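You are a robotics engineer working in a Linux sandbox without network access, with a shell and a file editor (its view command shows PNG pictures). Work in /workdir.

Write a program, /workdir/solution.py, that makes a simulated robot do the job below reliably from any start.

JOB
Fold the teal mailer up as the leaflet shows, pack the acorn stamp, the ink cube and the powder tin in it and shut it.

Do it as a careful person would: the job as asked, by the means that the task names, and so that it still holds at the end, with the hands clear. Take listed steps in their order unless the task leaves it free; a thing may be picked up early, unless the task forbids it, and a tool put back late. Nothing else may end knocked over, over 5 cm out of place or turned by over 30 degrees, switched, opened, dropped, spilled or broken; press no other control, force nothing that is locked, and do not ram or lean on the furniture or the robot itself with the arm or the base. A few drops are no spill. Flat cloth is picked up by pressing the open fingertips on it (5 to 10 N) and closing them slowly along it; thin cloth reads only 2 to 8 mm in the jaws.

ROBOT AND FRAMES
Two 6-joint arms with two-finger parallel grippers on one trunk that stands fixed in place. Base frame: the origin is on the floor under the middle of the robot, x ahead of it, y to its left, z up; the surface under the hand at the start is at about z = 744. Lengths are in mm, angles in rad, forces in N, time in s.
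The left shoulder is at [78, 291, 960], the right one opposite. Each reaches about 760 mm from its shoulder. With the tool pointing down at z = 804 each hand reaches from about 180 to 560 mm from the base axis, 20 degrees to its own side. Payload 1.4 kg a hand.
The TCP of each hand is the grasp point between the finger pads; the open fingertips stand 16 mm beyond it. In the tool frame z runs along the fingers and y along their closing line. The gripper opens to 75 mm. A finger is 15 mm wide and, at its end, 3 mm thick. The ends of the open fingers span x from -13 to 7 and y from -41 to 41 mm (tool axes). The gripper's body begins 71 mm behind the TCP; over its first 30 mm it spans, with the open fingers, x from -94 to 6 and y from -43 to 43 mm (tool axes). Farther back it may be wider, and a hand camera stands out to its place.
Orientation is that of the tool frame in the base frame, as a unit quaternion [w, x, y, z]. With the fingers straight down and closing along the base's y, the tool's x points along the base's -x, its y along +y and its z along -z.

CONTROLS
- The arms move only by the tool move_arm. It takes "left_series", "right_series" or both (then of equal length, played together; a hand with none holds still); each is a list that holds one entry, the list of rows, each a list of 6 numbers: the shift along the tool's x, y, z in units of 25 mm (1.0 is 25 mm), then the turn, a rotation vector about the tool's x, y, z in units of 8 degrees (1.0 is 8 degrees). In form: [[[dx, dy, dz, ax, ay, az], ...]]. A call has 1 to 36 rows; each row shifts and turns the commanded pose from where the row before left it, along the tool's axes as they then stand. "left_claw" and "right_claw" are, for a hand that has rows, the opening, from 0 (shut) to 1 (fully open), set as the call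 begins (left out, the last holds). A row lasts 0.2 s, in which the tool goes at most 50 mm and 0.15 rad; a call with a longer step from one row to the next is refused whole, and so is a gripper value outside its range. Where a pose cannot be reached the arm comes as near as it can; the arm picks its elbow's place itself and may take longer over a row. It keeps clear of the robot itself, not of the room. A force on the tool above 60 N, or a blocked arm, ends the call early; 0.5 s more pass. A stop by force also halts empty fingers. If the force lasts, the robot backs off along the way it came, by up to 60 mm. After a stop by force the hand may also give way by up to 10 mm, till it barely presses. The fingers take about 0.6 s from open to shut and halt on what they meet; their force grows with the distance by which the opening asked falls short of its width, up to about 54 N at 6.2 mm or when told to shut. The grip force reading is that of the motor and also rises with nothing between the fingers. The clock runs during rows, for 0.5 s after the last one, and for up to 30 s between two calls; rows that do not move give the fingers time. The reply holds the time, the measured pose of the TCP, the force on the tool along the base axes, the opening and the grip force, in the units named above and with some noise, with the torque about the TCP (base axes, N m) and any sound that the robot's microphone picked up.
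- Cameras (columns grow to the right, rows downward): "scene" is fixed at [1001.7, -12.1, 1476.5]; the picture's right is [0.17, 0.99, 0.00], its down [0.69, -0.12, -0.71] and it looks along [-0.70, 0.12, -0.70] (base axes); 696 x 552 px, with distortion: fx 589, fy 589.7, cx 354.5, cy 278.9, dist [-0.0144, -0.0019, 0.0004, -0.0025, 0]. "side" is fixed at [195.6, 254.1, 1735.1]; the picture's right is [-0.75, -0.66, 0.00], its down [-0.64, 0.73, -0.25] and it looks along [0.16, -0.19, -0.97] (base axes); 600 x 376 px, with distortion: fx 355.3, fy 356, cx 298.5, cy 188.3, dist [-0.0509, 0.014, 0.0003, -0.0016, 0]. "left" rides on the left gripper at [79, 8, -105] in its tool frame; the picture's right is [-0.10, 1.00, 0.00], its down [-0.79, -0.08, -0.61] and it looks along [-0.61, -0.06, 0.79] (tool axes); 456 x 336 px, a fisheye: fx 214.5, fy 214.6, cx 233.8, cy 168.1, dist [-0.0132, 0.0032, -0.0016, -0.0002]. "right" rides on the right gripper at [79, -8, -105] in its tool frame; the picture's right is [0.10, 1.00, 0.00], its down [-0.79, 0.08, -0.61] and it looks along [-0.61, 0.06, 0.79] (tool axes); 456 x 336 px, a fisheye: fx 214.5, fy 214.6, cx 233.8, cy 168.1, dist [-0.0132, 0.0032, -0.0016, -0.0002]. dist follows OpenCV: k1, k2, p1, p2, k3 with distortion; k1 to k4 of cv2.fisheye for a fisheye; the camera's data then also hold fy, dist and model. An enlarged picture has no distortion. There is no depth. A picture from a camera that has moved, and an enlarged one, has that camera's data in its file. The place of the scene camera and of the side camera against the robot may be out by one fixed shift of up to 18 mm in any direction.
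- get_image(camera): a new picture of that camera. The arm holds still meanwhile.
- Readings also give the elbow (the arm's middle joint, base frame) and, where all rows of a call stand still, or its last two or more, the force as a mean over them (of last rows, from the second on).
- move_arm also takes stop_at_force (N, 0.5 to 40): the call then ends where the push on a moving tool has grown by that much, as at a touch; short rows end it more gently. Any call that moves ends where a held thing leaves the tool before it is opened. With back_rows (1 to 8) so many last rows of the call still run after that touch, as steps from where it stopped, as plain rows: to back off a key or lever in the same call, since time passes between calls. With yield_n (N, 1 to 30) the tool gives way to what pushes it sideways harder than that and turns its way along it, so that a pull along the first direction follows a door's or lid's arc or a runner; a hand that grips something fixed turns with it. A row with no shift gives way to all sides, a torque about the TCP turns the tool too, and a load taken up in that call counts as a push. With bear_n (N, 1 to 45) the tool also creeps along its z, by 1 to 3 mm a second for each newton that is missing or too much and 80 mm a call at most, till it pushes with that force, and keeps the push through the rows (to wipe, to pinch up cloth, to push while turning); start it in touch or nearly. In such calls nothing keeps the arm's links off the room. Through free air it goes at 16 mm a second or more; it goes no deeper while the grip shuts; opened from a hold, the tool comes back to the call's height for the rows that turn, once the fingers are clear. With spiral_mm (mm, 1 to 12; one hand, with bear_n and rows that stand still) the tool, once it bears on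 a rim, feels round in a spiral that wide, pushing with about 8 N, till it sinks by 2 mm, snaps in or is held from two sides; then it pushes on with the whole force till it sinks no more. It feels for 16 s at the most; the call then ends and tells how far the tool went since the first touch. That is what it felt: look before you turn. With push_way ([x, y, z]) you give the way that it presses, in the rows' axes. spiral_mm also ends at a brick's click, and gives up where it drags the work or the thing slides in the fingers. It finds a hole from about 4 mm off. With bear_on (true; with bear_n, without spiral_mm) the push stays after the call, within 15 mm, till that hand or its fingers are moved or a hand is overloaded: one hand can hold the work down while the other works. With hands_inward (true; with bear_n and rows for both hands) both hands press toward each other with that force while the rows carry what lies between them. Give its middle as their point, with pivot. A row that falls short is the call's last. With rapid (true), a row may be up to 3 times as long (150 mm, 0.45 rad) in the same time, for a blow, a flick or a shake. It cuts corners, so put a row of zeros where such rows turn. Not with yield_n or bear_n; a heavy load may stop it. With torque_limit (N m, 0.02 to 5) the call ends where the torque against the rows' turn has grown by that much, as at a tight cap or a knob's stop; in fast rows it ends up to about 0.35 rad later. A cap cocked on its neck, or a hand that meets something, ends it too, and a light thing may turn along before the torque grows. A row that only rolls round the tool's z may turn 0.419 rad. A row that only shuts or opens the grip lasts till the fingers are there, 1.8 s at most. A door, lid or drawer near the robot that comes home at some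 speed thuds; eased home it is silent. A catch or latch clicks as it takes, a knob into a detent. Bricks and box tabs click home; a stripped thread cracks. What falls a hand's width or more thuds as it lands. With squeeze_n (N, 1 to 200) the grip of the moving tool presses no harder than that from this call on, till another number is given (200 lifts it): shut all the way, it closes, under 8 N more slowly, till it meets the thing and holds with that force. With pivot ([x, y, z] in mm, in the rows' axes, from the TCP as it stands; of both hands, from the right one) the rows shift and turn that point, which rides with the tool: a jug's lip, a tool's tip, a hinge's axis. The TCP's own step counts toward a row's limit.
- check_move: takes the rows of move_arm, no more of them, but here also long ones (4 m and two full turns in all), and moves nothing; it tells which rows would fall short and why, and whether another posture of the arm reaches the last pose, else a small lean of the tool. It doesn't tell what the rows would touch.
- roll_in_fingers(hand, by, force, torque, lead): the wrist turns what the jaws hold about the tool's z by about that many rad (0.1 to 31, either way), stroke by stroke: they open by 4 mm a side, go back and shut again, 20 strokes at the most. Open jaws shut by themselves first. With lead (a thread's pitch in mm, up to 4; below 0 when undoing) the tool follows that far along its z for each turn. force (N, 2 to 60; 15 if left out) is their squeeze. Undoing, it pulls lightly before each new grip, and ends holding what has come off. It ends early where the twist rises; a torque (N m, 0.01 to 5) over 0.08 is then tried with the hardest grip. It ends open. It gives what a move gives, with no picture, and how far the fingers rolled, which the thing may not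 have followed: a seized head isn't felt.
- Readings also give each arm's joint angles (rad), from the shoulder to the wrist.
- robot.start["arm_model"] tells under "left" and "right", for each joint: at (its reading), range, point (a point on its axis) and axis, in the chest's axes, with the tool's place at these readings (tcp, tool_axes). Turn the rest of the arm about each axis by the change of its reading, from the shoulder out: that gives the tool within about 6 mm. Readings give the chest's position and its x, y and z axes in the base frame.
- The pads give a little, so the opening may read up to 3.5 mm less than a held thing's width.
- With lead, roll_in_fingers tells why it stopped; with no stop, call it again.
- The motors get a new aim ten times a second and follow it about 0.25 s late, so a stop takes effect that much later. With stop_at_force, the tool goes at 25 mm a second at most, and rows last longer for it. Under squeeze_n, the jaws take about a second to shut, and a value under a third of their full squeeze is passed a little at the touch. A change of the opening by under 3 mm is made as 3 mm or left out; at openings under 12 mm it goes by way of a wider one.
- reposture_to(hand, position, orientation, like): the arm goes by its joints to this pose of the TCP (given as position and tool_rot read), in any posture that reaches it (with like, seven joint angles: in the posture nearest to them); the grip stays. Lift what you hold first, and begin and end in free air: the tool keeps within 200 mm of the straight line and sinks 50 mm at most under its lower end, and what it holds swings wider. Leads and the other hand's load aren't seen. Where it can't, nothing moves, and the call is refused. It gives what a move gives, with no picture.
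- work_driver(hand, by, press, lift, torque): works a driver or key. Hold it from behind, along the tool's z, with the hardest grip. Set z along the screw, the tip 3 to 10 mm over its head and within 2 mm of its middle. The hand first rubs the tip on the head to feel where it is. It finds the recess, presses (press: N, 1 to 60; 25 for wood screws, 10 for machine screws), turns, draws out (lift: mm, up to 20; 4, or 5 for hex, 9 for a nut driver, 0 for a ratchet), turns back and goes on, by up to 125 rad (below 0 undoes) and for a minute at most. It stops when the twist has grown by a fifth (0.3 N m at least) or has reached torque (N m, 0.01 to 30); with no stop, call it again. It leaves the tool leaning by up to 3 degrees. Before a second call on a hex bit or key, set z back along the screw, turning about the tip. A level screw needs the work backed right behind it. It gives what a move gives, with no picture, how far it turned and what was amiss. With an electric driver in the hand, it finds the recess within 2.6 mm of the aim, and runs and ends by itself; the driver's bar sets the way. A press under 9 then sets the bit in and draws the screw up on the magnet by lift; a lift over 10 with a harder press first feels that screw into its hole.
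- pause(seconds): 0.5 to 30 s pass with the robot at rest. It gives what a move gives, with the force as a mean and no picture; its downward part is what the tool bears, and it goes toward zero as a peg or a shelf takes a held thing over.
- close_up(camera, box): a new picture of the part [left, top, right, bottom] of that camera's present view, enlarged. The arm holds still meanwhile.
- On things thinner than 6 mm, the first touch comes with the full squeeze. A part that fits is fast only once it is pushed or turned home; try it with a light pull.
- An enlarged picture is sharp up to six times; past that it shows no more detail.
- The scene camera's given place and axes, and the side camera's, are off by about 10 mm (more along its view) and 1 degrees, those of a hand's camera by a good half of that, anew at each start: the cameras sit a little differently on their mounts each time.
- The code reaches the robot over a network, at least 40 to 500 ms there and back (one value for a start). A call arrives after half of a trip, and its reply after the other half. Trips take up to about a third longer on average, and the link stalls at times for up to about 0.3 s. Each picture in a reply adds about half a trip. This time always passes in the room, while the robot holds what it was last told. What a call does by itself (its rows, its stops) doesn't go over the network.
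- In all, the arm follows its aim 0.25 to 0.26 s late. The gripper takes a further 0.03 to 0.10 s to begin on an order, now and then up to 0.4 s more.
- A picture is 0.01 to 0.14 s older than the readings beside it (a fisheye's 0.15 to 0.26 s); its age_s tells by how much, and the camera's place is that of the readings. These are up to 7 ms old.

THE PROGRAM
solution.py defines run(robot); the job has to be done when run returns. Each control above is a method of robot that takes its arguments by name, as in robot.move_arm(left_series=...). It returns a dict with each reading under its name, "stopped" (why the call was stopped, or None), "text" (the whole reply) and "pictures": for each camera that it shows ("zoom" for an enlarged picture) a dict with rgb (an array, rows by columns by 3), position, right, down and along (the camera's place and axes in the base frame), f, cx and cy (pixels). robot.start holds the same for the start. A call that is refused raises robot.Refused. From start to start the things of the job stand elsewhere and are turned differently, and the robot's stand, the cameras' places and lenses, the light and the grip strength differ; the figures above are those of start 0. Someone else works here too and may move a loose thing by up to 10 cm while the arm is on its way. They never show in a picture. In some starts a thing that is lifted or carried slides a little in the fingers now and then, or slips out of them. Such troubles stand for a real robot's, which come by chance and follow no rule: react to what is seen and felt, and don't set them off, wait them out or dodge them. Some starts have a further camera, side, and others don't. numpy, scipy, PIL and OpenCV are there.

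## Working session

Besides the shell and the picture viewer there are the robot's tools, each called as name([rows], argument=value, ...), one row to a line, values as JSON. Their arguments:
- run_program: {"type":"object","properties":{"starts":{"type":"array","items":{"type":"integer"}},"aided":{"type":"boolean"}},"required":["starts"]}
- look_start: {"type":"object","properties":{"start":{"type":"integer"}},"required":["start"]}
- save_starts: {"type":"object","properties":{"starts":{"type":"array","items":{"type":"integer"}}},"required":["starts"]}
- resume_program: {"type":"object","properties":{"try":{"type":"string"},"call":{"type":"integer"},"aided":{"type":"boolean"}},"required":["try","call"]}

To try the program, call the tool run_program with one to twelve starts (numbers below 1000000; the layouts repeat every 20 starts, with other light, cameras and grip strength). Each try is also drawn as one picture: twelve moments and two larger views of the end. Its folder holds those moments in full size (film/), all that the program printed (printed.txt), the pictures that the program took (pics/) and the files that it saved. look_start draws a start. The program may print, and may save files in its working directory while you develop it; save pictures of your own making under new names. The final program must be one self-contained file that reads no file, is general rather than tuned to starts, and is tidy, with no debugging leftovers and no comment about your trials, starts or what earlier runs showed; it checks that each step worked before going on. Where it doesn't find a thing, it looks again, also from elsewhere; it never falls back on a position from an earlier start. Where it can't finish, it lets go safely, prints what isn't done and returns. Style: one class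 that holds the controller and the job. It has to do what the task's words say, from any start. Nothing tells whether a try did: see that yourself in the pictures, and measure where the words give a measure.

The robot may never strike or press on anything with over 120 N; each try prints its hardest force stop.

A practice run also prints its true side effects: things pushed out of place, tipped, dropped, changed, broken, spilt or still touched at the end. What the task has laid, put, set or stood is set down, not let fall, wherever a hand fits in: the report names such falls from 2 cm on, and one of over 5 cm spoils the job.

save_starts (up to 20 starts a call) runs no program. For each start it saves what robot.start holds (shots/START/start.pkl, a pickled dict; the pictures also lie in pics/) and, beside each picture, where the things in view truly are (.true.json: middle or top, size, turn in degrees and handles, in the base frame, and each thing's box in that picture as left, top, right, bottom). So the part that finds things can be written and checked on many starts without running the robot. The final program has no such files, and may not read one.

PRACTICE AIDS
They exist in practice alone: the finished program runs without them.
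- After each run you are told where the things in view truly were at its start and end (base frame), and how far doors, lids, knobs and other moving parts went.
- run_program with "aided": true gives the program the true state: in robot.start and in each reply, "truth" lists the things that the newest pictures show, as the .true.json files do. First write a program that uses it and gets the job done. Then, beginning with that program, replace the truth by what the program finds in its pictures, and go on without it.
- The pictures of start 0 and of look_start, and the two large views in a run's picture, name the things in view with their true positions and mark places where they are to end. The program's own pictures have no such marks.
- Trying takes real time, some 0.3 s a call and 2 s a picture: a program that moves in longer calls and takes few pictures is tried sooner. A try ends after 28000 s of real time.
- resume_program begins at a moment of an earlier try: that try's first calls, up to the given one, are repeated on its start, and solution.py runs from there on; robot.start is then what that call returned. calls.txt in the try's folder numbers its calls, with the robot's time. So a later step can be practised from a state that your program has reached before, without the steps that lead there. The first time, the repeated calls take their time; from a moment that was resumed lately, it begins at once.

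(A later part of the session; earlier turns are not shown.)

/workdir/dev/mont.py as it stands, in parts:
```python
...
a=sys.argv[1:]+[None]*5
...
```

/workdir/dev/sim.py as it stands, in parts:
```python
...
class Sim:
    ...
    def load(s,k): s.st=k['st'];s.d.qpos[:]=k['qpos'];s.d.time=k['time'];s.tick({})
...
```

```bash
cd /workdir && cat dev/sim.py; cat dev/s; cat solution.py; cat dev/mont.py
```

```text
"""offline MuJoCo replica. usage: sim.py [-p x,y,yaw] [-f stage] [-t stage] [-q]   (exp.run is played; -f resumes before that stage)"""
import sys,mujoco,time,io,contextlib,glob
from lib import *
import col,dry
from scipy.spatial import ConvexHull
S=lambda a,k=1e-3:' '.join('%.6g'%x for x in np.ravel(a)*k)
def rect(a,b,c,d): return [(a,c),(b,c),(b,d),(a,d)]
def panels():
    P={'':(None,None,None,0,[rect(-87.3,87.3,-54,54)]+[rect(87.3*k,95.7*k,*y) for k in(-1,1) for y in((-54,-40),(-17,17),(40,54))]+[rect(91.5*k,95.7*k,-40,40) for k in(-1,1)])}
    P['front wall']=('',(0,-54),(-1,0),187,[rect(-93.7,93.7,-111.5,-54)])
    P['back wall']=('',(0,54),(1,0),187,[rect(-93.7,93.7,54,112)])
    P['lid']=('back wall',(0,112),(1,0),171,[rect(-85.5,85.5,112,217)])
    P['tuck flap']=('lid',(0,217),(1,0),161,[[(-80.5,217),(80.5,217),(80.5,248),(74,263.5),(58.5,270),(-58.5,270),(-74,263.5),(-80.5,248)]])
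    for n,k in('left ',-1),('right ',1):
        m=lambda p,j=1:[(k*x,j*y) for x,y in p]
        P[n+'lid wing']=('lid',(84.4*k,0),(0,-k),96,[m([(84.4,210),(134,194),(134,160),(120,136),(100,119),(84.4,114)])])
        for w,j in('front',-1),('back',1): P[n+w+' ear']=(w+' wall',(92.4*k,0),(0,-k),53,[m([(94.2,57.7),(143,60),(143,94),(118,108),(94.2,110)],j)])
        P[n+'outer wall']=('',(95.7*k,0),(0,-k),111,[m(rect(95.7,154,-55.5,55.5))])
        P[n+'wall top']=(n+'outer wall',(154*k,0),(0,-k),108,[m(rect(154,160.6,-51,51))])
        P[n+'inner wall']=(n+'wall top',(160.6*k,0),(0,-k),102,[m([(160.6,-51),(217,-48.5),(217,48.5),(160.6,51)]),m(rect(217,220.1,20,38)),m(rect(217,220.1,-38,-20))])
    return P
PAN=panels()
def mesh(A,pts): A.append(f'<mesh name="m{len(A)}" vertex="{S(pts)}"/>');return f'type="mesh" mesh="m{len(A)-1}"'
def build(arms,x,y,yaw,z,items):
    A=[];act=[];eq=[]
    def pan(n):
        par,o,ax,L,polys=PAN[n];s=f'<body name="p{n}"'+(f' pos="{S([x,y,z+.1])}" euler="0 0 {yaw}"><freejoint/>' if par is None else f'><joint name="{n}" pos="{S([*o,0])}" axis="{S([*ax,0],1)}" armature="3e-4" damping="{L*4e-5}" frictionloss="{L*.135e-3}" solreffriction=".004 1" solimpfriction=".99 .99 .001" stiffness="1" range="-120 178"/>')
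        for i,p in enumerate(polys):
            t=1.4 if 'inner' in n and i else 1.5
            s+=f'<geom name="{"".join(w[0] for w in n.split()) or "floor"}{"tab" if t<1.5 else ""}#{i}" {mesh(A,[(*q,h) for q in p for h in(-t,t)])} density="180" friction=".45" contype="1" conaffinity="15"/>'
        return s+''.join(pan(c) for c in PAN if PAN[c][0]==n)+'</body>'
    W=pan('')
    for h,bit in zip(H,(2,4)):
        a=arms[h];F=dry.frames(a,a.at);cc=f'contype="{bit}" conaffinity="{14-bit}" mass="0"';c=h[0].upper()
        for j in range(6):
            W+=f'<body gravcomp="1"><inertial pos="{S(a.pt[min(j+1,5)])}" mass="{[.3,1,.7,.4,.3,.5][j]}" diaginertia=".001 .001 .001"/><joint name="{h}{j}" pos="{S(a.pt[j])}" axis="{S(a.ax[j],1)}" damping="{Ctl.K[j]*9e-5}" frictionloss="{[.6,.6,.6,.08,.06,.03][j]}" armature=".003"/>'
            act.append(f'<position joint="{h}{j}" kp="{Ctl.K[j]/1e3}"/>')
            for i,(l,p,q,ra,rb) in enumerate(col.CAP[:5]):
                if l==j-1: W+=f'<geom name="{c}{["upper","elbow","fore","j4","j5"][i]}" type="capsule" size="{(ra+rb)/2e3}" fromto="{S([F[l][0]+F[l][1]@p,F[l][0]+F[l][1]@q])}" {cc} friction=".6"/>'
        W+=f'<body name="{h}" pos="{S(a.tcp)}" quat="{S(np.roll(Rot.from_matrix(a.R0).as_quat(),1),1)}"><geom name="{c}body" type="box" pos="-.044 0 -.08" size=".05 .044 .01" {cc} friction=".6"/><geom name="{c}motor" type="capsule" fromto="-.044 0 -.1 -.044 0 -.165" size=".03" {cc}  friction=".6"/><geom name="{c}cam" type="box" pos=".088 0 -.12" size=".014 .02 .014" {cc} friction=".6"/><geom name="{c}rod" type="capsule" fromto="-.02 0 -.125 .088 0 -.12" size=".006" {cc} friction=".6"/>'
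        for k in 1,-1:
            lv=[(16,-7,0,2.5),(-11,-30,0,7),(-42,-60,1,20),(-56,-94,1,26),(-70,-94,1,27)]
            W+=f'<body gravcomp="1"><inertial pos="0 0 -.03" mass=".06" diaginertia="4e-5 4e-5 4e-5"/><joint name="{h}f{k}" type="slide" axis="0 {k} 0" range="0 .0375" damping="100" armature=".3"/>'
            for i in range(4): W+=f'<geom name="{c}{"pad" if i==0 else "fin"}{"+-"[k<0]}#{i}" {mesh(A,[(xx,k*yy,l[0]) for l in lv[i:i+2] for xx in(l[1],6.7) for yy in l[2:]])} {cc} friction="{1 if i==0 else .7}" condim="4"/>'
            W+='</body>'
        act.append(f'<position joint="{h}f1" kp="35000" forcerange="-100 100"/>');eq.append(f'<joint joint1="{h}f1" joint2="{h}f-1" solref=".004 1" solimp=".999 .999 .001"/>')
        W+='</body>'*7
    for t in items:
        sz=np.array(t['size'])/2;W+=f'<body name="{t["name"]}" pos="{S([*t["centre"][:2],z-1.5+sz[2]])}" euler="0 0 {t["yaw"]}"><freejoint/><geom name="{t["name"].split()[1]}" '+(f'type="cylinder" size="{S(sz[1:])}"' if 'tin' in t['name'] else f'type="box" size="{S(sz)}"')+' mass=".025" friction=".5" contype="8" conaffinity="15"/></body>'
    return mujoco.MjModel.from_xml_string(f'''<mujoco><option timestep=".002" cone="elliptic" impratio="100" integrator="implicitfast"/><default><geom solref=".008 1" solimp=".9 .98 .001"/></default><asset>{"".join(A)}</asset>
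<worldbody><geom name="table" type="plane" pos="0 0 {(z-1.5)/1e3}" size="1 1 1" friction=".5" contype="8" conaffinity="15"/>{W}</worldbody><equality>{"".join(eq)}</equality><actuator>{"".join(act)}</actuator></mujoco>''')
class Sim:
    Refused=ValueError
    def __init__(s,x,y,yaw,z=737,start=14,verbose=True):
        st=pickle.load(open(f'/workdir/shots/{start}/start.pkl','rb'));s.A={h:Arm(st['arm_model'][h],np.array(st['chest position'])) for h in H};s.verbose=verbose;s.z=z
        s.items=[dict(name='acorn stamp',centre=[485,-214],size=[50,38,20],yaw=34),dict(name='ink cube',centre=[522,-275],size=[36,36,18],yaw=20),dict(name='powder tin',centre=[549,-341],size=[43,43,18],yaw=0)]
        s.m=m=build(s.A,x,y,yaw,z,s.items);m.dof_armature[:6]=[.2]*3+[1e-3]*3;s.d=d=mujoco.MjData(m);mujoco.mj_setConst(m,d);s.N=list(PAN)[1:]
        s.jid=np.array([m.joint(n).id for n in s.N]);s.qa=m.jnt_qposadr[s.jid];s.L=np.array([PAN[n][3] for n in s.N])
        s.st=dict(rest=np.zeros(16),anchor=np.zeros(16),E=np.full(16,9.),P={h:s.A[h].fk(s.A[h].at) for h in H},q={h:s.A[h].at for h in H},g={h:1. for h in H},gc={h:1. for h in H},lock={h:0 for h in H})
        s.ja={h:[m.joint(f'{h}{j}').qposadr[0] for j in range(6)] for h in H}
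        for h in H: d.joint(h+'f1').qpos=d.joint(h+'f-1').qpos=.0375
        s.gn=[m.geom(i).name.split('#')[0] for i in range(m.ngeom)];s.con={};s.warn=set();s.tick({});s.base=st;s.start=dict(st,**s.rep());s.start['clock']=0;s.nshot=0
    def q(s,h): return s.d.qpos[s.ja[h]]+s.A[h].at
    def force(s,h):
        J=s.A[h].jac(s.q(h))[2];return -np.linalg.solve(J.T,Ctl.K*(s.st['q'][h]-s.q(h))-Ctl.K*.09*s.d.qvel[s.m.joint(h+'0').dofadr[0]:][:6])[:3]
    def tick(s,q1,T=.2):
        m,d,t=s.m,s.d,s.st;q0=dict(t['q']);n=int(round(T/.02));f=np.zeros(6)
        for i in range(n):
            for k,h in enumerate(H):
                if h in q1: t['q'][h]=q0[h]+(q1[h]-q0[h])*(i+1)/n
                t['gc'][h]+=np.clip((t['g'][h] or -.1)-t['gc'][h],-.033,.033)
                d.ctrl[7*k:7*k+6]=t['q'][h]-s.A[h].at;d.ctrl[7*k+6]=.0375*t['gc'][h]
            a=np.degrees(d.qpos[s.qa]);up=.5*(a-9)>np.maximum(t['rest'],0);t['anchor'][up]=.5*(a[up]-9)
            r=np.where(up,t['anchor'],np.minimum(t['rest'],t['anchor']+np.where(t['anchor']>5,.25,.5)*(a-t['anchor']+9+.25*t['anchor'])));t['rest']=r=np.where(r<0,np.maximum(r,np.minimum(0,a-t['E'])),r)
            r[np.array(['ear' in n for n in s.N])&(a<-36)&(t['anchor']==0)]=-45;t['E'][r==-45]=37
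            t['E']=np.maximum(t['E'],np.abs(a-r));m.qpos_spring[s.qa]=np.radians(r);m.jnt_stiffness[s.jid]=1.35e-3*s.L/np.radians(t['E'])*(.8+.2*np.sqrt(t['E']/30))
            for h in H:
                ii=[s.N.index(h+n) for n in(' outer wall',' wall top',' inner wall')]
                if not t['lock'][h] and a[ii[1]]>79 and a[ii].sum()>268 and a[ii[0]]<93: t['lock'][h]=1;s.snd='heard: click, click'
                if t['lock'][h]: m.qpos_spring[s.qa[ii]]=np.radians([90,82,98]);m.jnt_stiffness[s.jid[ii]]=5
            mujoco.mj_step(m,d,10)
            if i%3==0:
                for c,(g1,g2) in enumerate(d.contact.geom):
                    a,b=sorted([s.gn[g1],s.gn[g2]])
                    if b=='table' and a[0] not in 'LR' or a=='table': continue
                    mujoco.mj_contactForce(m,d,c,f)
                    if f[0]>.25: s.con[a+'/'+b]=max(s.con.get(a+'/'+b,0),f[0])
    def rep(s,stop=None):
        d=s.d;r=dict(stopped=stop,text=s.__dict__.pop('snd',''),clock=round(d.time,1))
        for h in H:
            p,R=s.A[h].fk(s.q(h));r.update({h+'_position':p,h+'_tool_rot':np.roll(Rot.from_matrix(R).as_quat(),1),h+'_joint angles':np.insert(s.q(h),2,0),h+'_finger_gap':round(d.joint(h+'f1').qpos[0]*2e3,1),h+'_force':s.force(h),h+'_finger_force':0})
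        def thing(n,b): R=b.xmat.reshape(3,3);return dict(name=n,centre=list(b.xpos*1e3),yaw=np.degrees(np.arctan2(R[1,0],R[0,0])),tilt=np.degrees(np.arccos(min(1,R[2,2]))))
        r['truth']=[thing('teal mailer',d.body('p'))]+[dict(name='teal mailer '+n,now=round(a,1)) for n,a in zip(s.N,np.degrees(d.qpos[s.qa]).tolist())]+[dict(thing(t['name'],d.body(t['name'])),size=t['size']) for t in s.items]
        return r
    def move_arm(s,**k):
        hs=[h for h in H if h+'_series' in k];t=s.st;stop=None
        for h in hs: t['g'][h]=k.get(h+'_claw',t['g'][h])
        if 'squeeze_n' in k:
            for h in hs: s.m.actuator_forcerange[7*H.index(h)+6,0]=-2*min(50,k['squeeze_n'])
        for i in range(len(k[hs[0]+'_series'][0])):
            q={}
            for h in hs:
                r=np.array(k[h+'_series'][0][i]);p,R=t['P'][h];t['P'][h]=p+R@r[:3]*25,R@rotv(np.radians(r[3:]*8))
                assert np.linalg.norm(r[:3])<=2 and np.radians(np.linalg.norm(r[3:])*8)<=.15
                q[h],e=s.A[h].ik(*t['P'][h],t['q'][h])
                if e>2: s.warn.add('!IK')
            s.tick(q)
            B={h:col.spheres(dry.frames(s.A[h],t['q'][h]),6,75*t['g'][h]) for h in H};dd=col.pairs(*B.values())[:10,:10]
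            if dd.min()<15: s.warn.add('!ARM%d-%d'%np.unravel_index(dd.argmin(),dd.shape))
            for h in hs:
                P,r=B[h]
                if min((np.hypot(np.maximum(P[3:,:,0]-160,0),np.maximum(np.abs(P[3:,:,2]-835)-35,0))-r[3:]).min(),(np.linalg.norm(P[4:,:,:2]-s.A[h].pt[0,:2],axis=-1)-r[4:]).min()-65)<10: s.warn.add('!PLATE')
            if max(np.linalg.norm(s.force(h)) for h in hs)>65:
                stop='force';s.warn.add('!FORCE')
                for h in H: t['q'][h]=s.q(h);t['P'][h]=s.A[h].fk(s.q(h))
                break
        s.tick({},.5);return s.rep(stop)
    def flush(s):
        o=' '.join([f'{k}:{v:.0f}' for k,v in s.con.items() if k not in getattr(s,'prev',{}) or v>2*s.prev[k]+3]+sorted(s.warn));s.prev=s.con;s.con={};s.warn=set();return o
    def pause(s,seconds): s.tick({},seconds);return s.rep()
    def get_image(s,**k): return dict(s.rep(),pictures=dict(s.base['pictures'],zoom=s.base['pictures']['scene']))
    close_up=get_image
    def draw(s,az=-60,el=25,W=520,span=520):
        m,d=s.m,s.d;C=d.body('p').xpos*1e3+[0,0,90];R=d.body('p').xmat.reshape(3,3);a=np.arctan2(R[1,0],R[0,0])+np.radians(az);e=np.radians(el)
        n=np.array([np.cos(a)*np.cos(e),np.sin(a)*np.cos(e),np.sin(e)]);u=np.array([-np.sin(a),np.cos(a),0]);B=np.array([u,np.cross(u,n),n])*W/span
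        im=np.full((W*4//5,W,3),235,'u1');zb=np.full(im.shape[:2],-1e9);ball=Rot.random(40,1).apply([1,0,0])
        for g in range(1,m.ngeom):
            z=m.geom_size[g];ty=m.geom_type[g];i=m.geom_dataid[g]
            P=m.mesh_vert[m.mesh_vertadr[i]:][:m.mesh_vertnum[i]] if ty==7 else np.array([(a,b,c) for a in(-1,1) for b in(-1,1) for c in(-1,1)])*z if ty==6 else np.vstack([(ball*z[0] if ty==3 else [(z[0]*np.cos(t),z[0]*np.sin(t),0) for t in np.arange(16)*np.pi/8])+np.array([0,0,k*z[1]]) for k in(-1,1)])
            P=((P@d.geom_xmat[g].reshape(3,3).T+d.geom_xpos[g])*1e3-C)@B.T+[W/2,W*.4,0];hull=ConvexHull(P)
            c=np.array({'L':(90,90,200),'R':(200,130,90)}.get(s.gn[g][0],(130+sum(map(ord,s.gn[g]))*37%90,210,60)))
            for f,q in zip(hull.simplices,hull.equations):
                if q[2]<.02: continue
                lo=np.clip(P[f,:2].min(0),0,[W,W*.8]).astype(int);hi=np.clip(P[f,:2].max(0)+2,0,[W,W*.8]).astype(int)
                if (hi<=lo).any(): continue
                k=np.zeros((hi-lo)[::-1],'u1');cv2.fillConvexPoly(k,np.round((P[f,:2]-lo)*16).astype('i4'),1,shift=4);Y,X=np.nonzero(k);X+=lo[0];Y+=lo[1]
                D=np.clip(-(q[0]*X+q[1]*Y+q[3])/q[2],P[f,2].min(),P[f,2].max());ok=D>zb[Y,X];zb[Y[ok],X[ok]]=D[ok];im[Y[ok],X[ok]]=c*(.55+.45*(q[:3]@unit([.4,-.7,.6])))
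        return im
    def shot(s,tag='',views=((-60,25),),**k):
        for v in views: s.nshot+=1;cv2.imwrite(f'/workdir/runs/0_sim/s{s.nshot:03d}_{tag}.png',s.draw(*v,**k))
    def dump(s): return dict(st=s.st,qpos=s.d.qpos.copy(),time=s.d.time)
    def load(s,k): s.st=k['st'];s.d.qpos[:]=k['qpos'];s.d.time=k['time'];s.tick({})
if __name__=='__main__':
    import argparse,importlib
    a=argparse.ArgumentParser();a.add_argument('-p',default='374,121,-84');a.add_argument('-f');a.add_argument('-t');a.add_argument('-m',default='job');a=a.parse_args()
    job=importlib.import_module(a.m);D='/workdir/runs/0_sim';os.makedirs(D,exist_ok=True);os.chdir(D)
    for f in glob.glob('s*'): os.remove(f)
    sys.excepthook=lambda t,*a:(c.sl('left','L'),c.sl('right','R'),r.shot('fail',[(-60,25),(-150,25)])) if t is Blocked else sys.__excepthook__(t,*a)
    r=Sim(*map(float,a.p.split(',')));c=job.J(r);N=job.STAGES;c.save=lambda *a:0;t0=time.time()
    i=N.index(a.f) if a.f else 0
    if i: k,d=pickle.load(open(f'k_{a.p}_{N[i-1]}.pkl','rb'));r.load(k);c.__dict__.update(d)
    for n in N[i:N.index(a.t)+1 if a.t else None]:
        print('==',n);w=n.split(':');getattr(c,w[0])(*map(int,w[1:]));c.call('pause',seconds=.5);c.ang(n==(a.t or N[-1]))
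        d=c.__getstate__();d['log']=[];d.pop('save');pickle.dump((r.dump(),d),open(f'k_{a.p}_{n}.pkl','wb'))
    print('clock',c.last['clock'],'real',round(time.time()-t0))
#!/bin/bash
cd /workdir/dev; OMP_NUM_THREADS=1 python sim.py "$@" | sed 's/ {}//;s/ |  */ | /' | cut -c1-170 | grep -v '| *$' | grep -v '^ *$'
import sys,io,contextlib,traceback
sys.path.insert(0,'/workdir/dev')
def run(robot):
    import exp
    o=io.StringIO()
    with contextlib.redirect_stdout(o):
        try: exp.run(robot)
        except Exception: print(traceback.format_exc())
    open('out.txt','w').write(o.getvalue())
    print(*o.getvalue().split('\n')[-3:],sep='\n')
import sys,glob,cv2,numpy as np,os
# usage: mont.py [run|-] [pattern] [cols] [width] [gamma]
a=sys.argv[1:]+[None]*5
run=sorted(glob.glob('/workdir/runs/*'),key=lambda x:int(os.path.basename(x).split('_')[0]))[-1] if a[0] in(None,'-') else glob.glob(f'/workdir/runs/{a[0]}_*')[0]
fs=sorted(f for p in (a[1] or 's*').split(',') for f in glob.glob(f'{run}/{p}.png'));cols=int(a[2] or 3);W=int(a[3] or 520);g=float(a[4] or .75)
ims=[]
for f in fs:
    im=cv2.imread(f);k=min(W/im.shape[1],W*.78/im.shape[0]);im=cv2.resize(im,None,fx=k,fy=k,interpolation=cv2.INTER_AREA if k<1 else cv2.INTER_CUBIC)
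    im=(255*(im/255)**g).astype('u1');o=np.zeros((int(W*.78)+1,W+1,3),'u1');o[:im.shape[0],:im.shape[1]]=im
    cv2.putText(o,os.path.basename(f)[:-4],(3,14),0,.5,(0,0,255),2);ims.append(o)
cols=min(cols,len(ims))
while len(ims)%cols: ims.append(0*ims[0])
cv2.imwrite('/workdir/v/a.png',np.vstack([np.hstack(ims[i:i+cols]) for i in range(0,len(ims),cols)]));print(run,len(fs))
```

View /workdir/v/leaf.png

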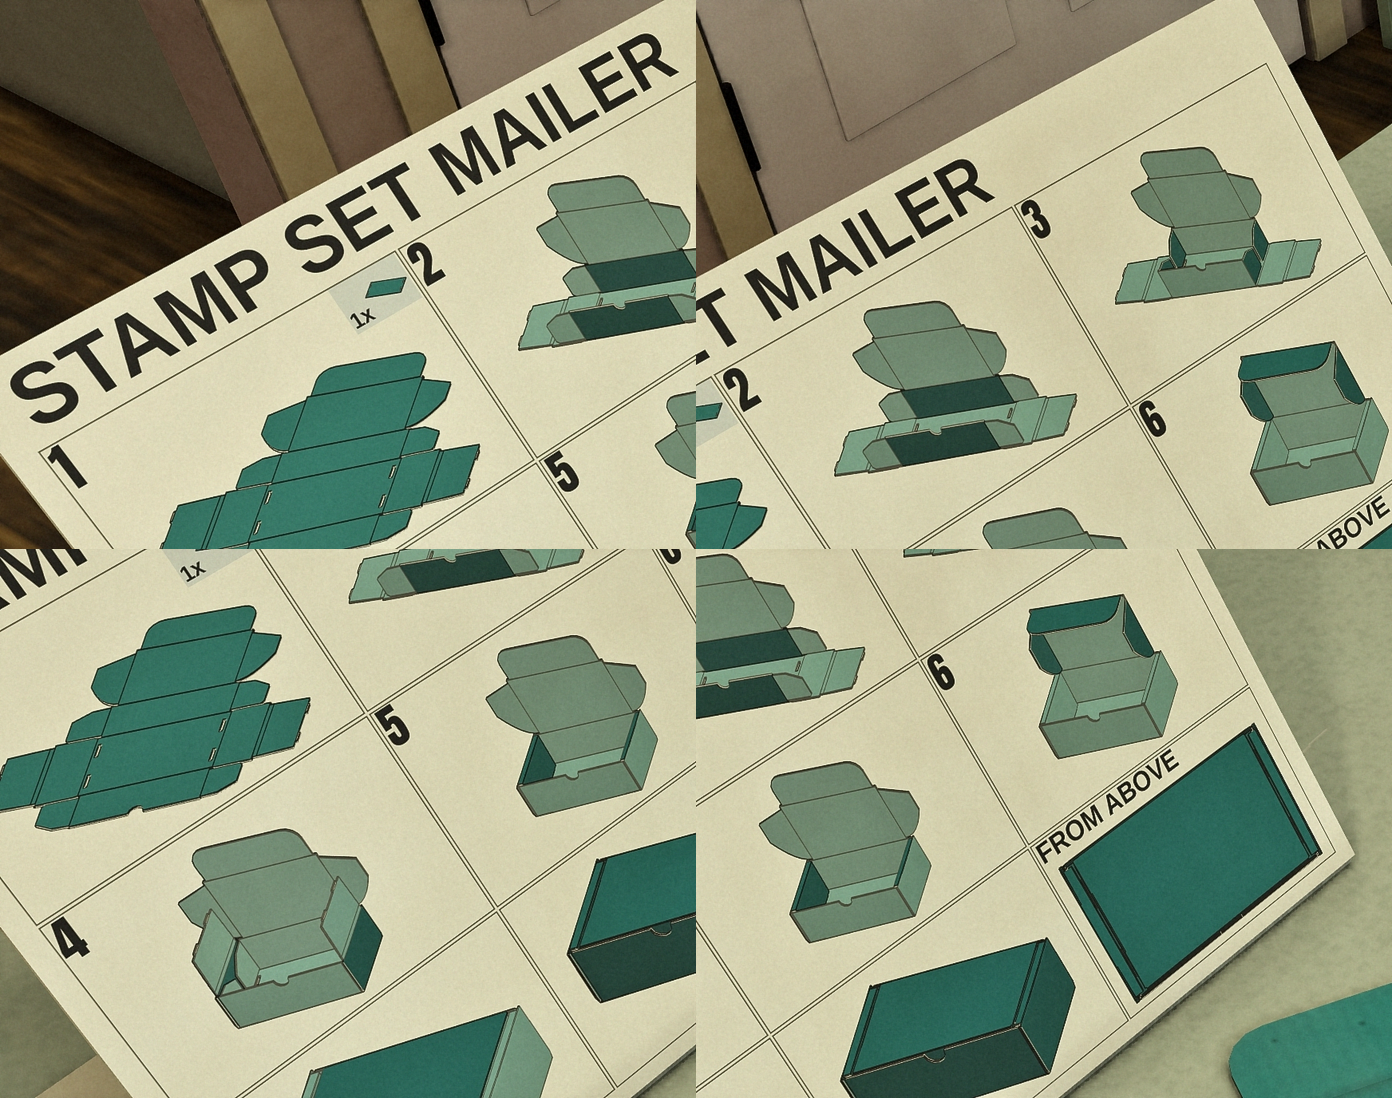

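View /workdir/start0/pics/000_scene.png

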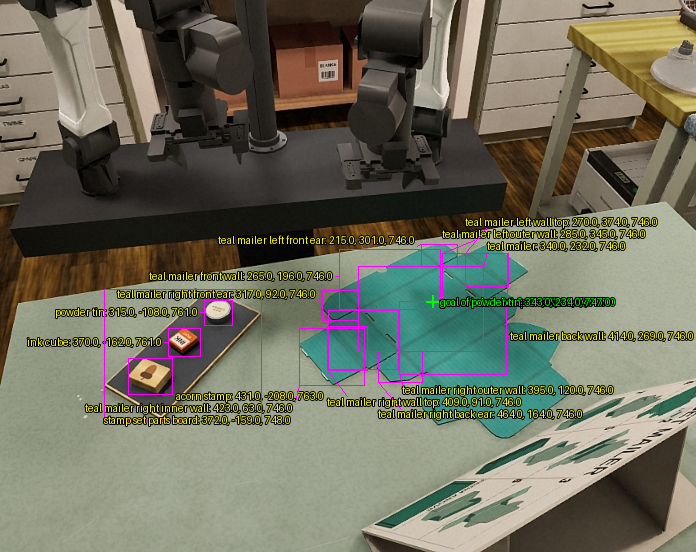

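```bash
cd /workdir && ls runs | tail -15; cat shots/14/pics/*scene*.true.json | python -c "
import json,sys
d=json.load(sys.stdin)
for t in (d if isinstance(d,list) else d.get('things',d)): print(t)"; cat runs/50_start14/out.txt 2>/dev/null || cat runs/050_start14/out.txt
```

```text
042_start14
043_start14
044_start14
045_start14
046_start14
047_start14
048_start14
049_start14
050_start114
050_start34
050_start54
050_start6
050_start74
050_start94
0_sim
{'name': 'teal mailer', 'centre': [374.0, 121.0, 737.0], 'size': [191.0, 108.0, 3.0], 'yaw': -84.0, 'tilt': 0, 'foot_top_z': [735.0, 738.0], 'box': [272, 204, 374, 302]}
{'name': 'acorn stamp', 'centre': [485.0, -214.0, 753.0], 'size': [50.0, 38.0, 20.0], 'yaw': 34.0, 'tilt': 0, 'foot_top_z': [743.0, 763.0], 'box': [435, 378, 479, 422]}
{'name': 'teal mailer inside', 'top': [378.0, 121.0, 738.0], 'size': [147.0, 81.0], 'yaw': -84.0}
{'name': 'ink cube', 'centre': [522.0, -275.0, 751.0], 'size': [36.0, 36.0, 17.0], 'yaw': 20.0, 'tilt': 0, 'foot_top_z': [743.0, 760.0], 'box': [479, 414, 519, 453]}
{'name': 'powder tin', 'centre': [549.0, -341.0, 752.0], 'size': [43.0, 43.0, 18.0], 'yaw': 38.0, 'tilt': 0, 'foot_top_z': [743.0, 760.0], 'box': [521, 455, 556, 491]}
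{'name': 'teal mailer front wall', 'centre': [292.0, 112.0, 737.0], 'moves': 'turns', 'axis': [-0.1, 0.99, 0.0], 'pivot': [320.0, 115.0, 737.0], 'now': 0.0, 'shut_open': [90.0, 0.0], 'box': [240, 220, 308, 311]}
{'name': 'teal mailer right front ear', 'centre': [305.0, -3.0, 737.0], 'handles': [[311.0, -21.0, 737.0]], 'moves': 'turns', 'axis': [-0.99, -0.1, 0.0], 'pivot': [300.0, 20.0, 737.0], 'now': -0.0, 'shut_open': [90.0, 0.0], 'box': [274, 300, 316, 333]}
{'name': 'teal mailer right outer wall', 'centre': [387.0, -3.0, 737.0], 'moves': 'turns', 'axis': [-0.99, -0.1, 0.0], 'pivot': [384.0, 26.0, 737.0], 'now': -0.0, 'shut_open': [90.0, 0.0], 'box': [309, 282, 389, 331]}
{'name': 'teal mailer back wall', 'centre': [457.0, 130.0, 737.0], 'moves': 'turns', 'axis': [0.1, -0.99, 0.0], 'pivot': [428.0, 127.0, 737.0], 'now': -0.0, 'shut_open': [90.0, 0.0], 'box': [333, 196, 407, 281]}
{'name': 'teal mailer right wall top', 'centre': [390.0, -36.0, 737.0], 'moves': 'turns', 'axis': [-0.99, -0.1, 0.0], 'pivot': [390.0, -32.0, 737.0], 'now': 0.0, 'shut_open': [90.0, 0.0], 'box': [323, 310, 387, 333]}
{'name': 'teal mailer left front ear', 'centre': [280.0, 228.0, 737.0], 'handles': [[282.0, 247.0, 737.0]], 'moves': 'turns', 'axis': [0.99, 0.1, 0.0], 'pivot': [281.0, 204.0, 737.0], 'now': -0.0, 'shut_open': [90.0, 0.0], 'box': [238, 202, 271, 229]}
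{'name': 'teal mailer left outer wall', 'centre': [361.0, 245.0, 737.0], 'moves': 'turns', 'axis': [0.99, 0.1, 0.0], 'pivot': [364.0, 216.0, 737.0], 'now': -0.0, 'shut_open': [90.0, 0.0], 'box': [261, 182, 332, 220]}
{'name': 'teal mailer right back ear', 'centre': [467.0, 14.0, 737.0], 'handles': [[465.0, -5.0, 737.0]], 'moves': 'turns', 'axis': [-0.99, -0.1, 0.0], 'pivot': [467.0, 38.0, 737.0], 'now': 0.0, 'shut_open': [90.0, 0.0], 'box': [375, 271, 410, 304]}
{'name': 'teal mailer right inner wall', 'centre': [394.0, -67.0, 737.0], 'handles': [[396.0, -88.0, 737.0]], 'moves': 'turns', 'axis': [-0.99, -0.1, 0.0], 'pivot': [391.0, -39.0, 737.0], 'now': 0.0, 'shut_open': [90.0, 0.0], 'box': [325, 313, 401, 362]}
{'name': 'teal mailer left wall top', 'centre': [357.0, 277.0, 737.0], 'moves': 'turns', 'axis': [0.99, 0.1, 0.0], 'pivot': [358.0, 274.0, 737.0], 'now': 0.0, 'shut_open': [90.0, 0.0], 'box': [263, 181, 319, 196]}
{'name': 'teal mailer left back ear', 'centre': [443.0, 245.0, 737.0], 'handles': [[437.0, 263.0, 737.0]], 'moves': 'turns', 'axis': [0.99, 0.1, 0.0], 'pivot': [447.0, 222.0, 737.0], 'now': 0.0, 'shut_open': [90.0, 0.0], 'box': [326, 181, 363, 204]}cat: runs/050_start14/out.txt: No such file or directory
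```

```bash
cd /workdir
cat dev/top.py; cat dev/col.py; cat dev/dry.py
```

```text
from lib import *
import json,glob
ims=[];S=.4
for s in range(20):
    st=pickle.load(open(f'/workdir/shots/{s}/start.pkl','rb'))
    al={}
    for f in glob.glob(f'/workdir/shots/{s}/pics/*.true.json'):
        for x in json.load(open(f))['things']: al[x['name']]=x
    z=al['teal mailer']['centre'][2]
    Y,X=np.meshgrid(np.arange(600,-500,-1/S),np.arange(950,0,-1/S))
    P=np.stack([X,Y,0*X+z],-1).reshape(-1,3);o=None
    for n in('side','scene'):
        c=st['pictures'][n];uv=project(c,P).reshape(*X.shape,2).astype('f4')
        w=cv2.remap(c['rgb'][:,:,::-1],uv[...,0],uv[...,1],cv2.INTER_LINEAR)
        if o is None:o=w
        else: o=np.where((w.sum(2)>o.sum(2)*1.6)[...,None],w,o)
    px=lambda x,y:(int((600-y)*S),int((950-x)*S))
    for y in(300,-300): cv2.circle(o,px(60,y),int(480*S),(0,0,255),1)
    cv2.putText(o,str(s),(5,25),0,.9,(0,255,255),2);ims.append(o)
cv2.imwrite('/workdir/v/a.png',np.vstack([np.hstack(ims[i*5:i*5+5]) for i in range(4)]))
import numpy as np
# link, end a, end b, radius a, radius b
CAP=[(0,(0,0,0),(264,0,0),40,40),(1,(0,0,0),(60,0,45),42,42),(1,(60,0,45),(256,0,0),42,44),(2,(0,0,0),(45,0,-70),34,32),(2,(0,0,-72),(72,0,-74),30,33),
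 (3,(-44,0,-165),(-44,0,-95),32,32),(3,(-80,-30,-72),(-80,30,-72),15,15),(3,(-8,-30,-72),(-8,30,-72),15,15),(3,(-44,-30,-74),(-44,30,-74),15,15),
 (3,(-20,0,-125),(88,0,-120),8,18),(3,(0,39,14),(-12,45,-55),4,18),(3,(0,-39,14),(-12,-45,-55),4,18),(3,(0,39,14),(-75,45,-60),4,15),(3,(0,-39,14),(-75,-45,-60),4,15)]
def spheres(F,n=9,gap=75):
    t=np.linspace(0,1,n)[:,None];P=[];r=[]
    for i,(l,a,b,ra,rb) in enumerate(CAP):
        o,R=F[l];x=np.array(a)*(1-t)+np.array(b)*t
        if i>=10: x[:,1]-=np.sign(x[:,1])*(75-gap)/2
        P.append(o+x@R.T);r.append(ra+(rb-ra)*t[:,0])
    return np.array(P),np.array(r)
def pairs(a,b):
    d=np.linalg.norm(a[0][:,None,:,None]-b[0][None,:,None,:],axis=-1)-a[1][:,None,:,None]-b[1][None,:,None,:]
    return d.min((2,3))
if __name__=='__main__':
    import pickle,collections
    D,B,OK=pickle.load(open('/workdir/v/col.pkl','rb'));g=collections.defaultdict(list)
    for F in D:
        d=pairs(spheres(F['left']),spheres(F['right']));g[tuple(sorted(map(int,np.unravel_index(d.argmin(),d.shape))))].append(round(d.min()))
    for k in sorted(g): print(k,sorted(g[k]))
    print('ok',sorted(round(pairs(spheres(F['left']),spheres(F['right'])).min()) for F in OK))
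    from scipy.optimize import least_squares
    S=[spheres(list(F.values())[0]) for F in B]
    def res(v): return [(np.hypot(np.maximum(P[3:,:,0]-v[0],0),np.maximum(np.abs(P[3:,:,2]-v[1])-25,0))-r[3:]).min()-20 for P,r in S]
    v=least_squares(res,[130,860],loss='soft_l1',f_scale=3);print(v.x,np.sort(np.round(v.fun)))
"""offline kinematic dry run: dry.py x y yaw [stages]"""
import sys,io,contextlib,traceback
from lib import *
import col
def frames(A,q):
    p,R,P,X=A.fk(q,True)
    X=X*np.sign([1,X[1]@np.cross([0,0,1],P[1]-P[0]),1,1,X[4]@(P[4]-P[3]),1])[:,None]
    fr=lambda o,a,b:(o,np.column_stack([unit(a),b,np.cross(unit(a),b)]))
    return [fr(P[1],P[2]-P[1],X[1]),fr(P[2],P[3]-P[2],X[1]),fr(P[3],X[4],X[1]),(p,R)]
class Fake:
    Refused=ValueError
    def __init__(s,x,y,yaw,z=737):
        s.start=pickle.load(open('/workdir/shots/14/start.pkl','rb'));s.z=z;s.warn=[]
        s.start['truth']=[dict(name='teal mailer',centre=[x,y,z],yaw=yaw,tilt=0)]+[dict(name=n,now=0) for n in ['front wall','back wall','lid','tuck flap']+[a+b for a in('left ','right ') for b in('lid wing','front ear','back ear','outer wall','wall top','inner wall')]]
        s.A={h:Arm(s.start['arm_model'][h],np.array(s.start['chest position'])) for h in H}
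        s.P={h:(np.array(s.start[h+'_position']),quat(s.start[h+'_tool_rot'])) for h in H}
        s.q={h:s.A[h].at for h in H};s.g={h:75 for h in H}
    def rep(s,stop=None):
        r=dict(s.start,stopped=stop,text='')
        for h in H:
            r[h+'_position']=s.P[h][0]+[0,0,max(0,s.z-min((s.P[h][0]+s.P[h][1]@[0,y*s.g[h]/2,16])[2] for y in(-1,1)))];r[h+'_tool_rot']=np.roll(Rot.from_matrix(s.P[h][1]).as_quat(),1);r[h+'_joint angles']=np.insert(s.q[h],2,0);r[h+'_finger_gap']=s.g[h]
        return r
    def move_arm(s,**k):
        hs=[h for h in H if h+'_series' in k];stop=None;w=dict(ik=0,arm=99,plate=99,table=99,j=9)
        for h in hs: s.g[h]=75*k.get(h+'_claw',s.g[h]/75)
        for i in range(len(k[hs[0]+'_series'][0])):
            for h in hs:
                r=np.array(k[h+'_series'][0][i]);p,R=s.P[h];s.P[h]=p+R@r[:3]*25,R@rotv(np.radians(r[3:]*8))
                assert np.linalg.norm(r[:3])<=2 and np.radians(np.linalg.norm(r[3:])*8)<=.15
                s.q[h],e=s.A[h].ik(*s.P[h],s.q[h])
                if e>w['ik']: w['ik']=e;w['q']=h[0]+str(np.round(s.q[h],2).tolist())
                if 'stop_at_force' in k and min((s.P[h][0]+s.P[h][1]@[0,y*s.g[h]/2,16])[2] for y in(-1,1))<s.z+3: stop='touch'
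            S={h:col.spheres(frames(s.A[h],s.q[h]),6,s.g[h]) for h in H}
            d=col.pairs(*S.values())[:10,:10]
            if d.min()<w['arm']: w['arm']=d.min();w['pair']=tuple(map(int,np.unravel_index(d.argmin(),d.shape)))
            for h in hs:
                P,r=S[h];w['plate']=min(w['plate'],(np.hypot(np.maximum(P[3:,:,0]-160,0),np.maximum(np.abs(P[3:,:,2]-835)-35,0))-r[3:]).min(),(np.linalg.norm(P[4:,:,:2]-s.A[h].pt[0,:2],axis=-1)-r[4:]).min()-65)
                w['table']=min(w['table'],(P[3:10,:,2]-r[3:10]).min()-s.z)
            if stop: break
        m=[f'ik {w["ik"]:.0f} {w["q"]}']*bool(w['ik']>1) if 'q' in w else []
        m+=[f'arm {w["arm"]:.0f} {w.get("pair")}']*bool(w['arm']<15)+[f'{n} {w[n]:.0f}' for n in('plate','table') if w[n]<10]
        if m: s.warn.append(' '.join(f'{f.name}:{f.lineno}' for f in traceback.extract_stack() if ('job' in f.filename or 't_' in f.filename) and f.name not in('to','run'))+'  '+', '.join(m))
        return s.rep(stop)
    def __getattr__(s,n): return lambda **k:dict(s.rep(),pictures=dict(s.start['pictures'],zoom=s.start['pictures']['scene']))
if __name__=='__main__':
    import exp as job
    os.makedirs('/tmp/dry',exist_ok=True);os.chdir('/tmp/dry')
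    for a in sys.argv[1:]:
        f=Fake(*map(float,a.split(',')))
        with contextlib.redirect_stdout(io.StringIO()): job.run(f)
        print('##',a);print('\n'.join(f.warn))
```

```bash
cd /workdir/dev && python top.py && python -c "
import cv2;im=cv2.imread('../v/a.png');print(im.shape);cv2.imwrite('../v/a.png',(255*(im/255)**.75).astype('u1'))"
```

```text
(1520, 2200, 3)
```

View /workdir/v/a.png

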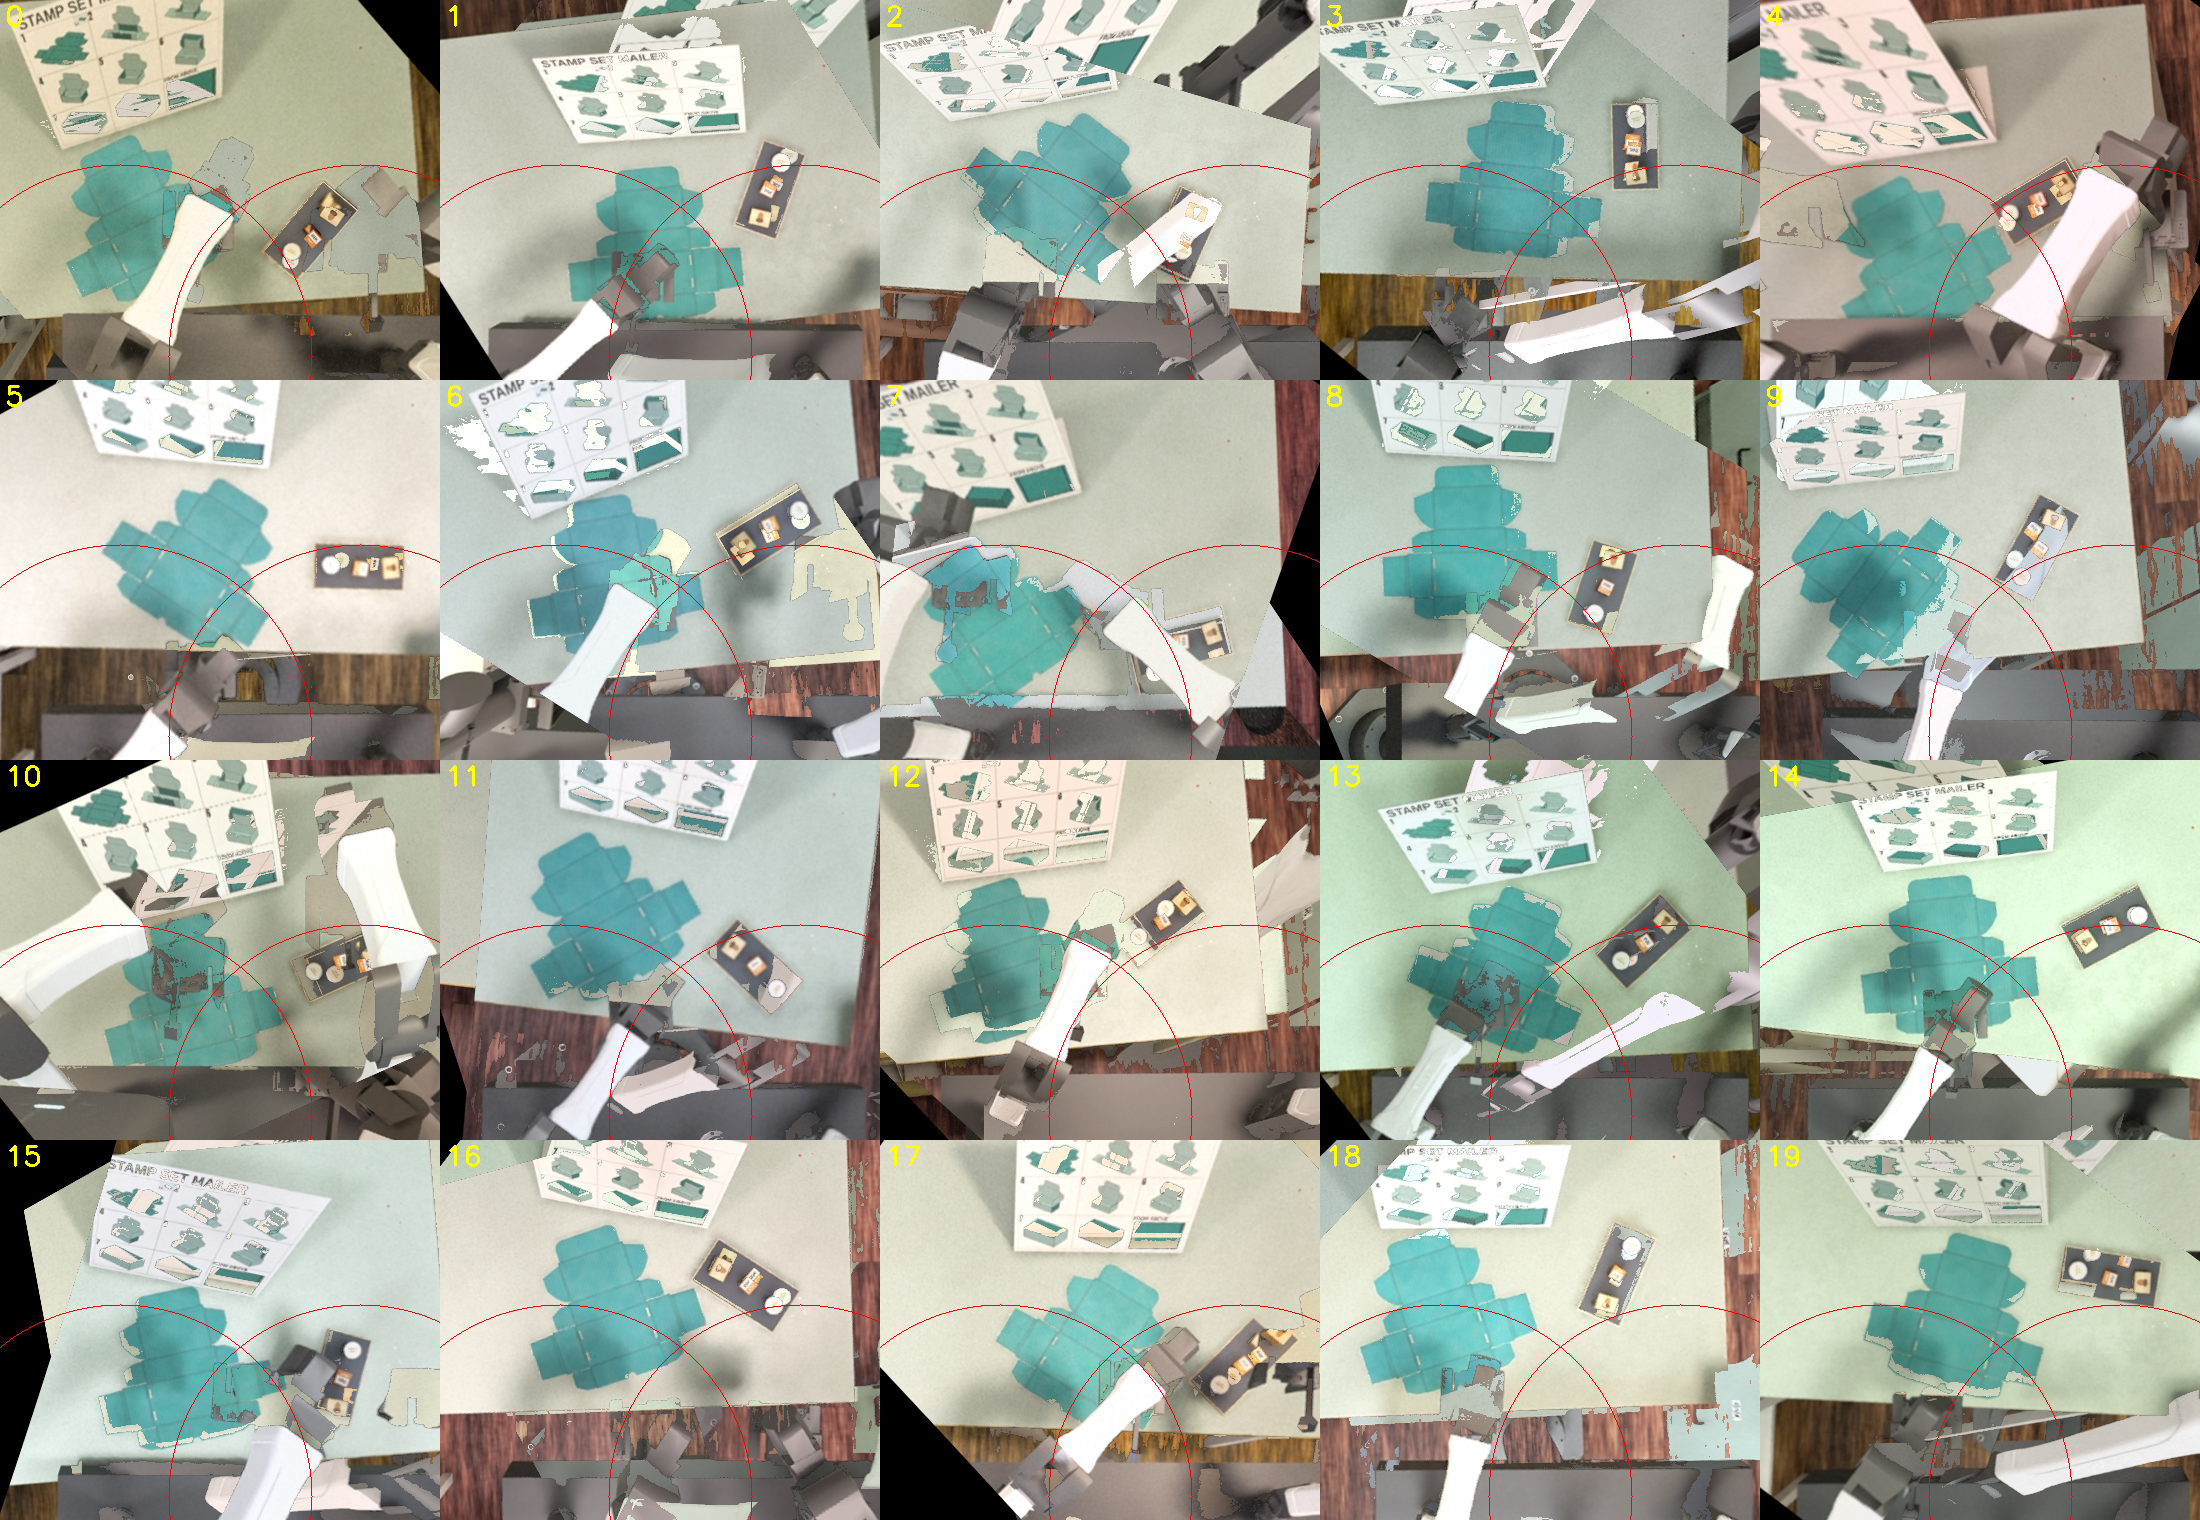

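```bash
cd /workdir && ls runs/050_start54 runs/050_start54/pics | head -70; python dev/mont.py 049 's*' 3 600 .8; python - <<'E'
import glob,cv2,numpy as np
fs=sorted(glob.glob('/workdir/runs/050_start54/s*_h.png')+glob.glob('/workdir/runs/050_start74/s*_h.png'))+['/workdir/shots/3/pics/'+f for f in sorted(__import__('os').listdir('/workdir/shots/3/pics')) if f.endswith('left.png')]+['/workdir/start0/pics/000_left.png']
ims=[cv2.resize(cv2.imread(f),None,fx=1.4,fy=1.4,interpolation=cv2.INTER_CUBIC) for f in fs][:6]
while len(ims)<6: ims.append(0*ims[0])
cv2.imwrite('/workdir/v/a.png',np.vstack([np.hstack(ims[:3]),np.hstack(ims[3:])]))
E
```

```text
runs/050_start54:
calls.txt
ck_107_215.8.pkl
ck_125_250.0.pkl
ck_136_270.2.pkl
ck_14_29.2.pkl
ck_30_59.7.pkl
ck_41_75.3.pkl
ck_57_108.4.pkl
ck_78_156.7.pkl
ck_99_201.1.pkl
film
film.png
log.pkl
out.txt
pics
printed.txt
s001_c.pkl
s001_c.png
s002_h.pkl
s002_h.png
s003_h.pkl
s003_h.png
s004_c.pkl
s004_c.png
solution.py

runs/050_start54/pics:
000_left.json
000_left.png
000_right.json
000_right.png
000_scene.json
000_scene.png
000_side.json
000_side.png
001_scene.json
001_scene.png
030_scene.json
030_scene.png
040_scene.json
040_scene.png
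053_scene.json
053_scene.png
069_zoom.json
069_zoom.png
076_scene.json
076_scene.png
096_left.json
096_left.png
102_scene.json
102_scene.png
123_right.json
123_right.png
126_scene.json
126_scene.png
135_scene.json
135_scene.png
168_scene.json
168_scene.png
186_zoom.json
186_zoom.png
/workdir/runs/049_start14 1
```

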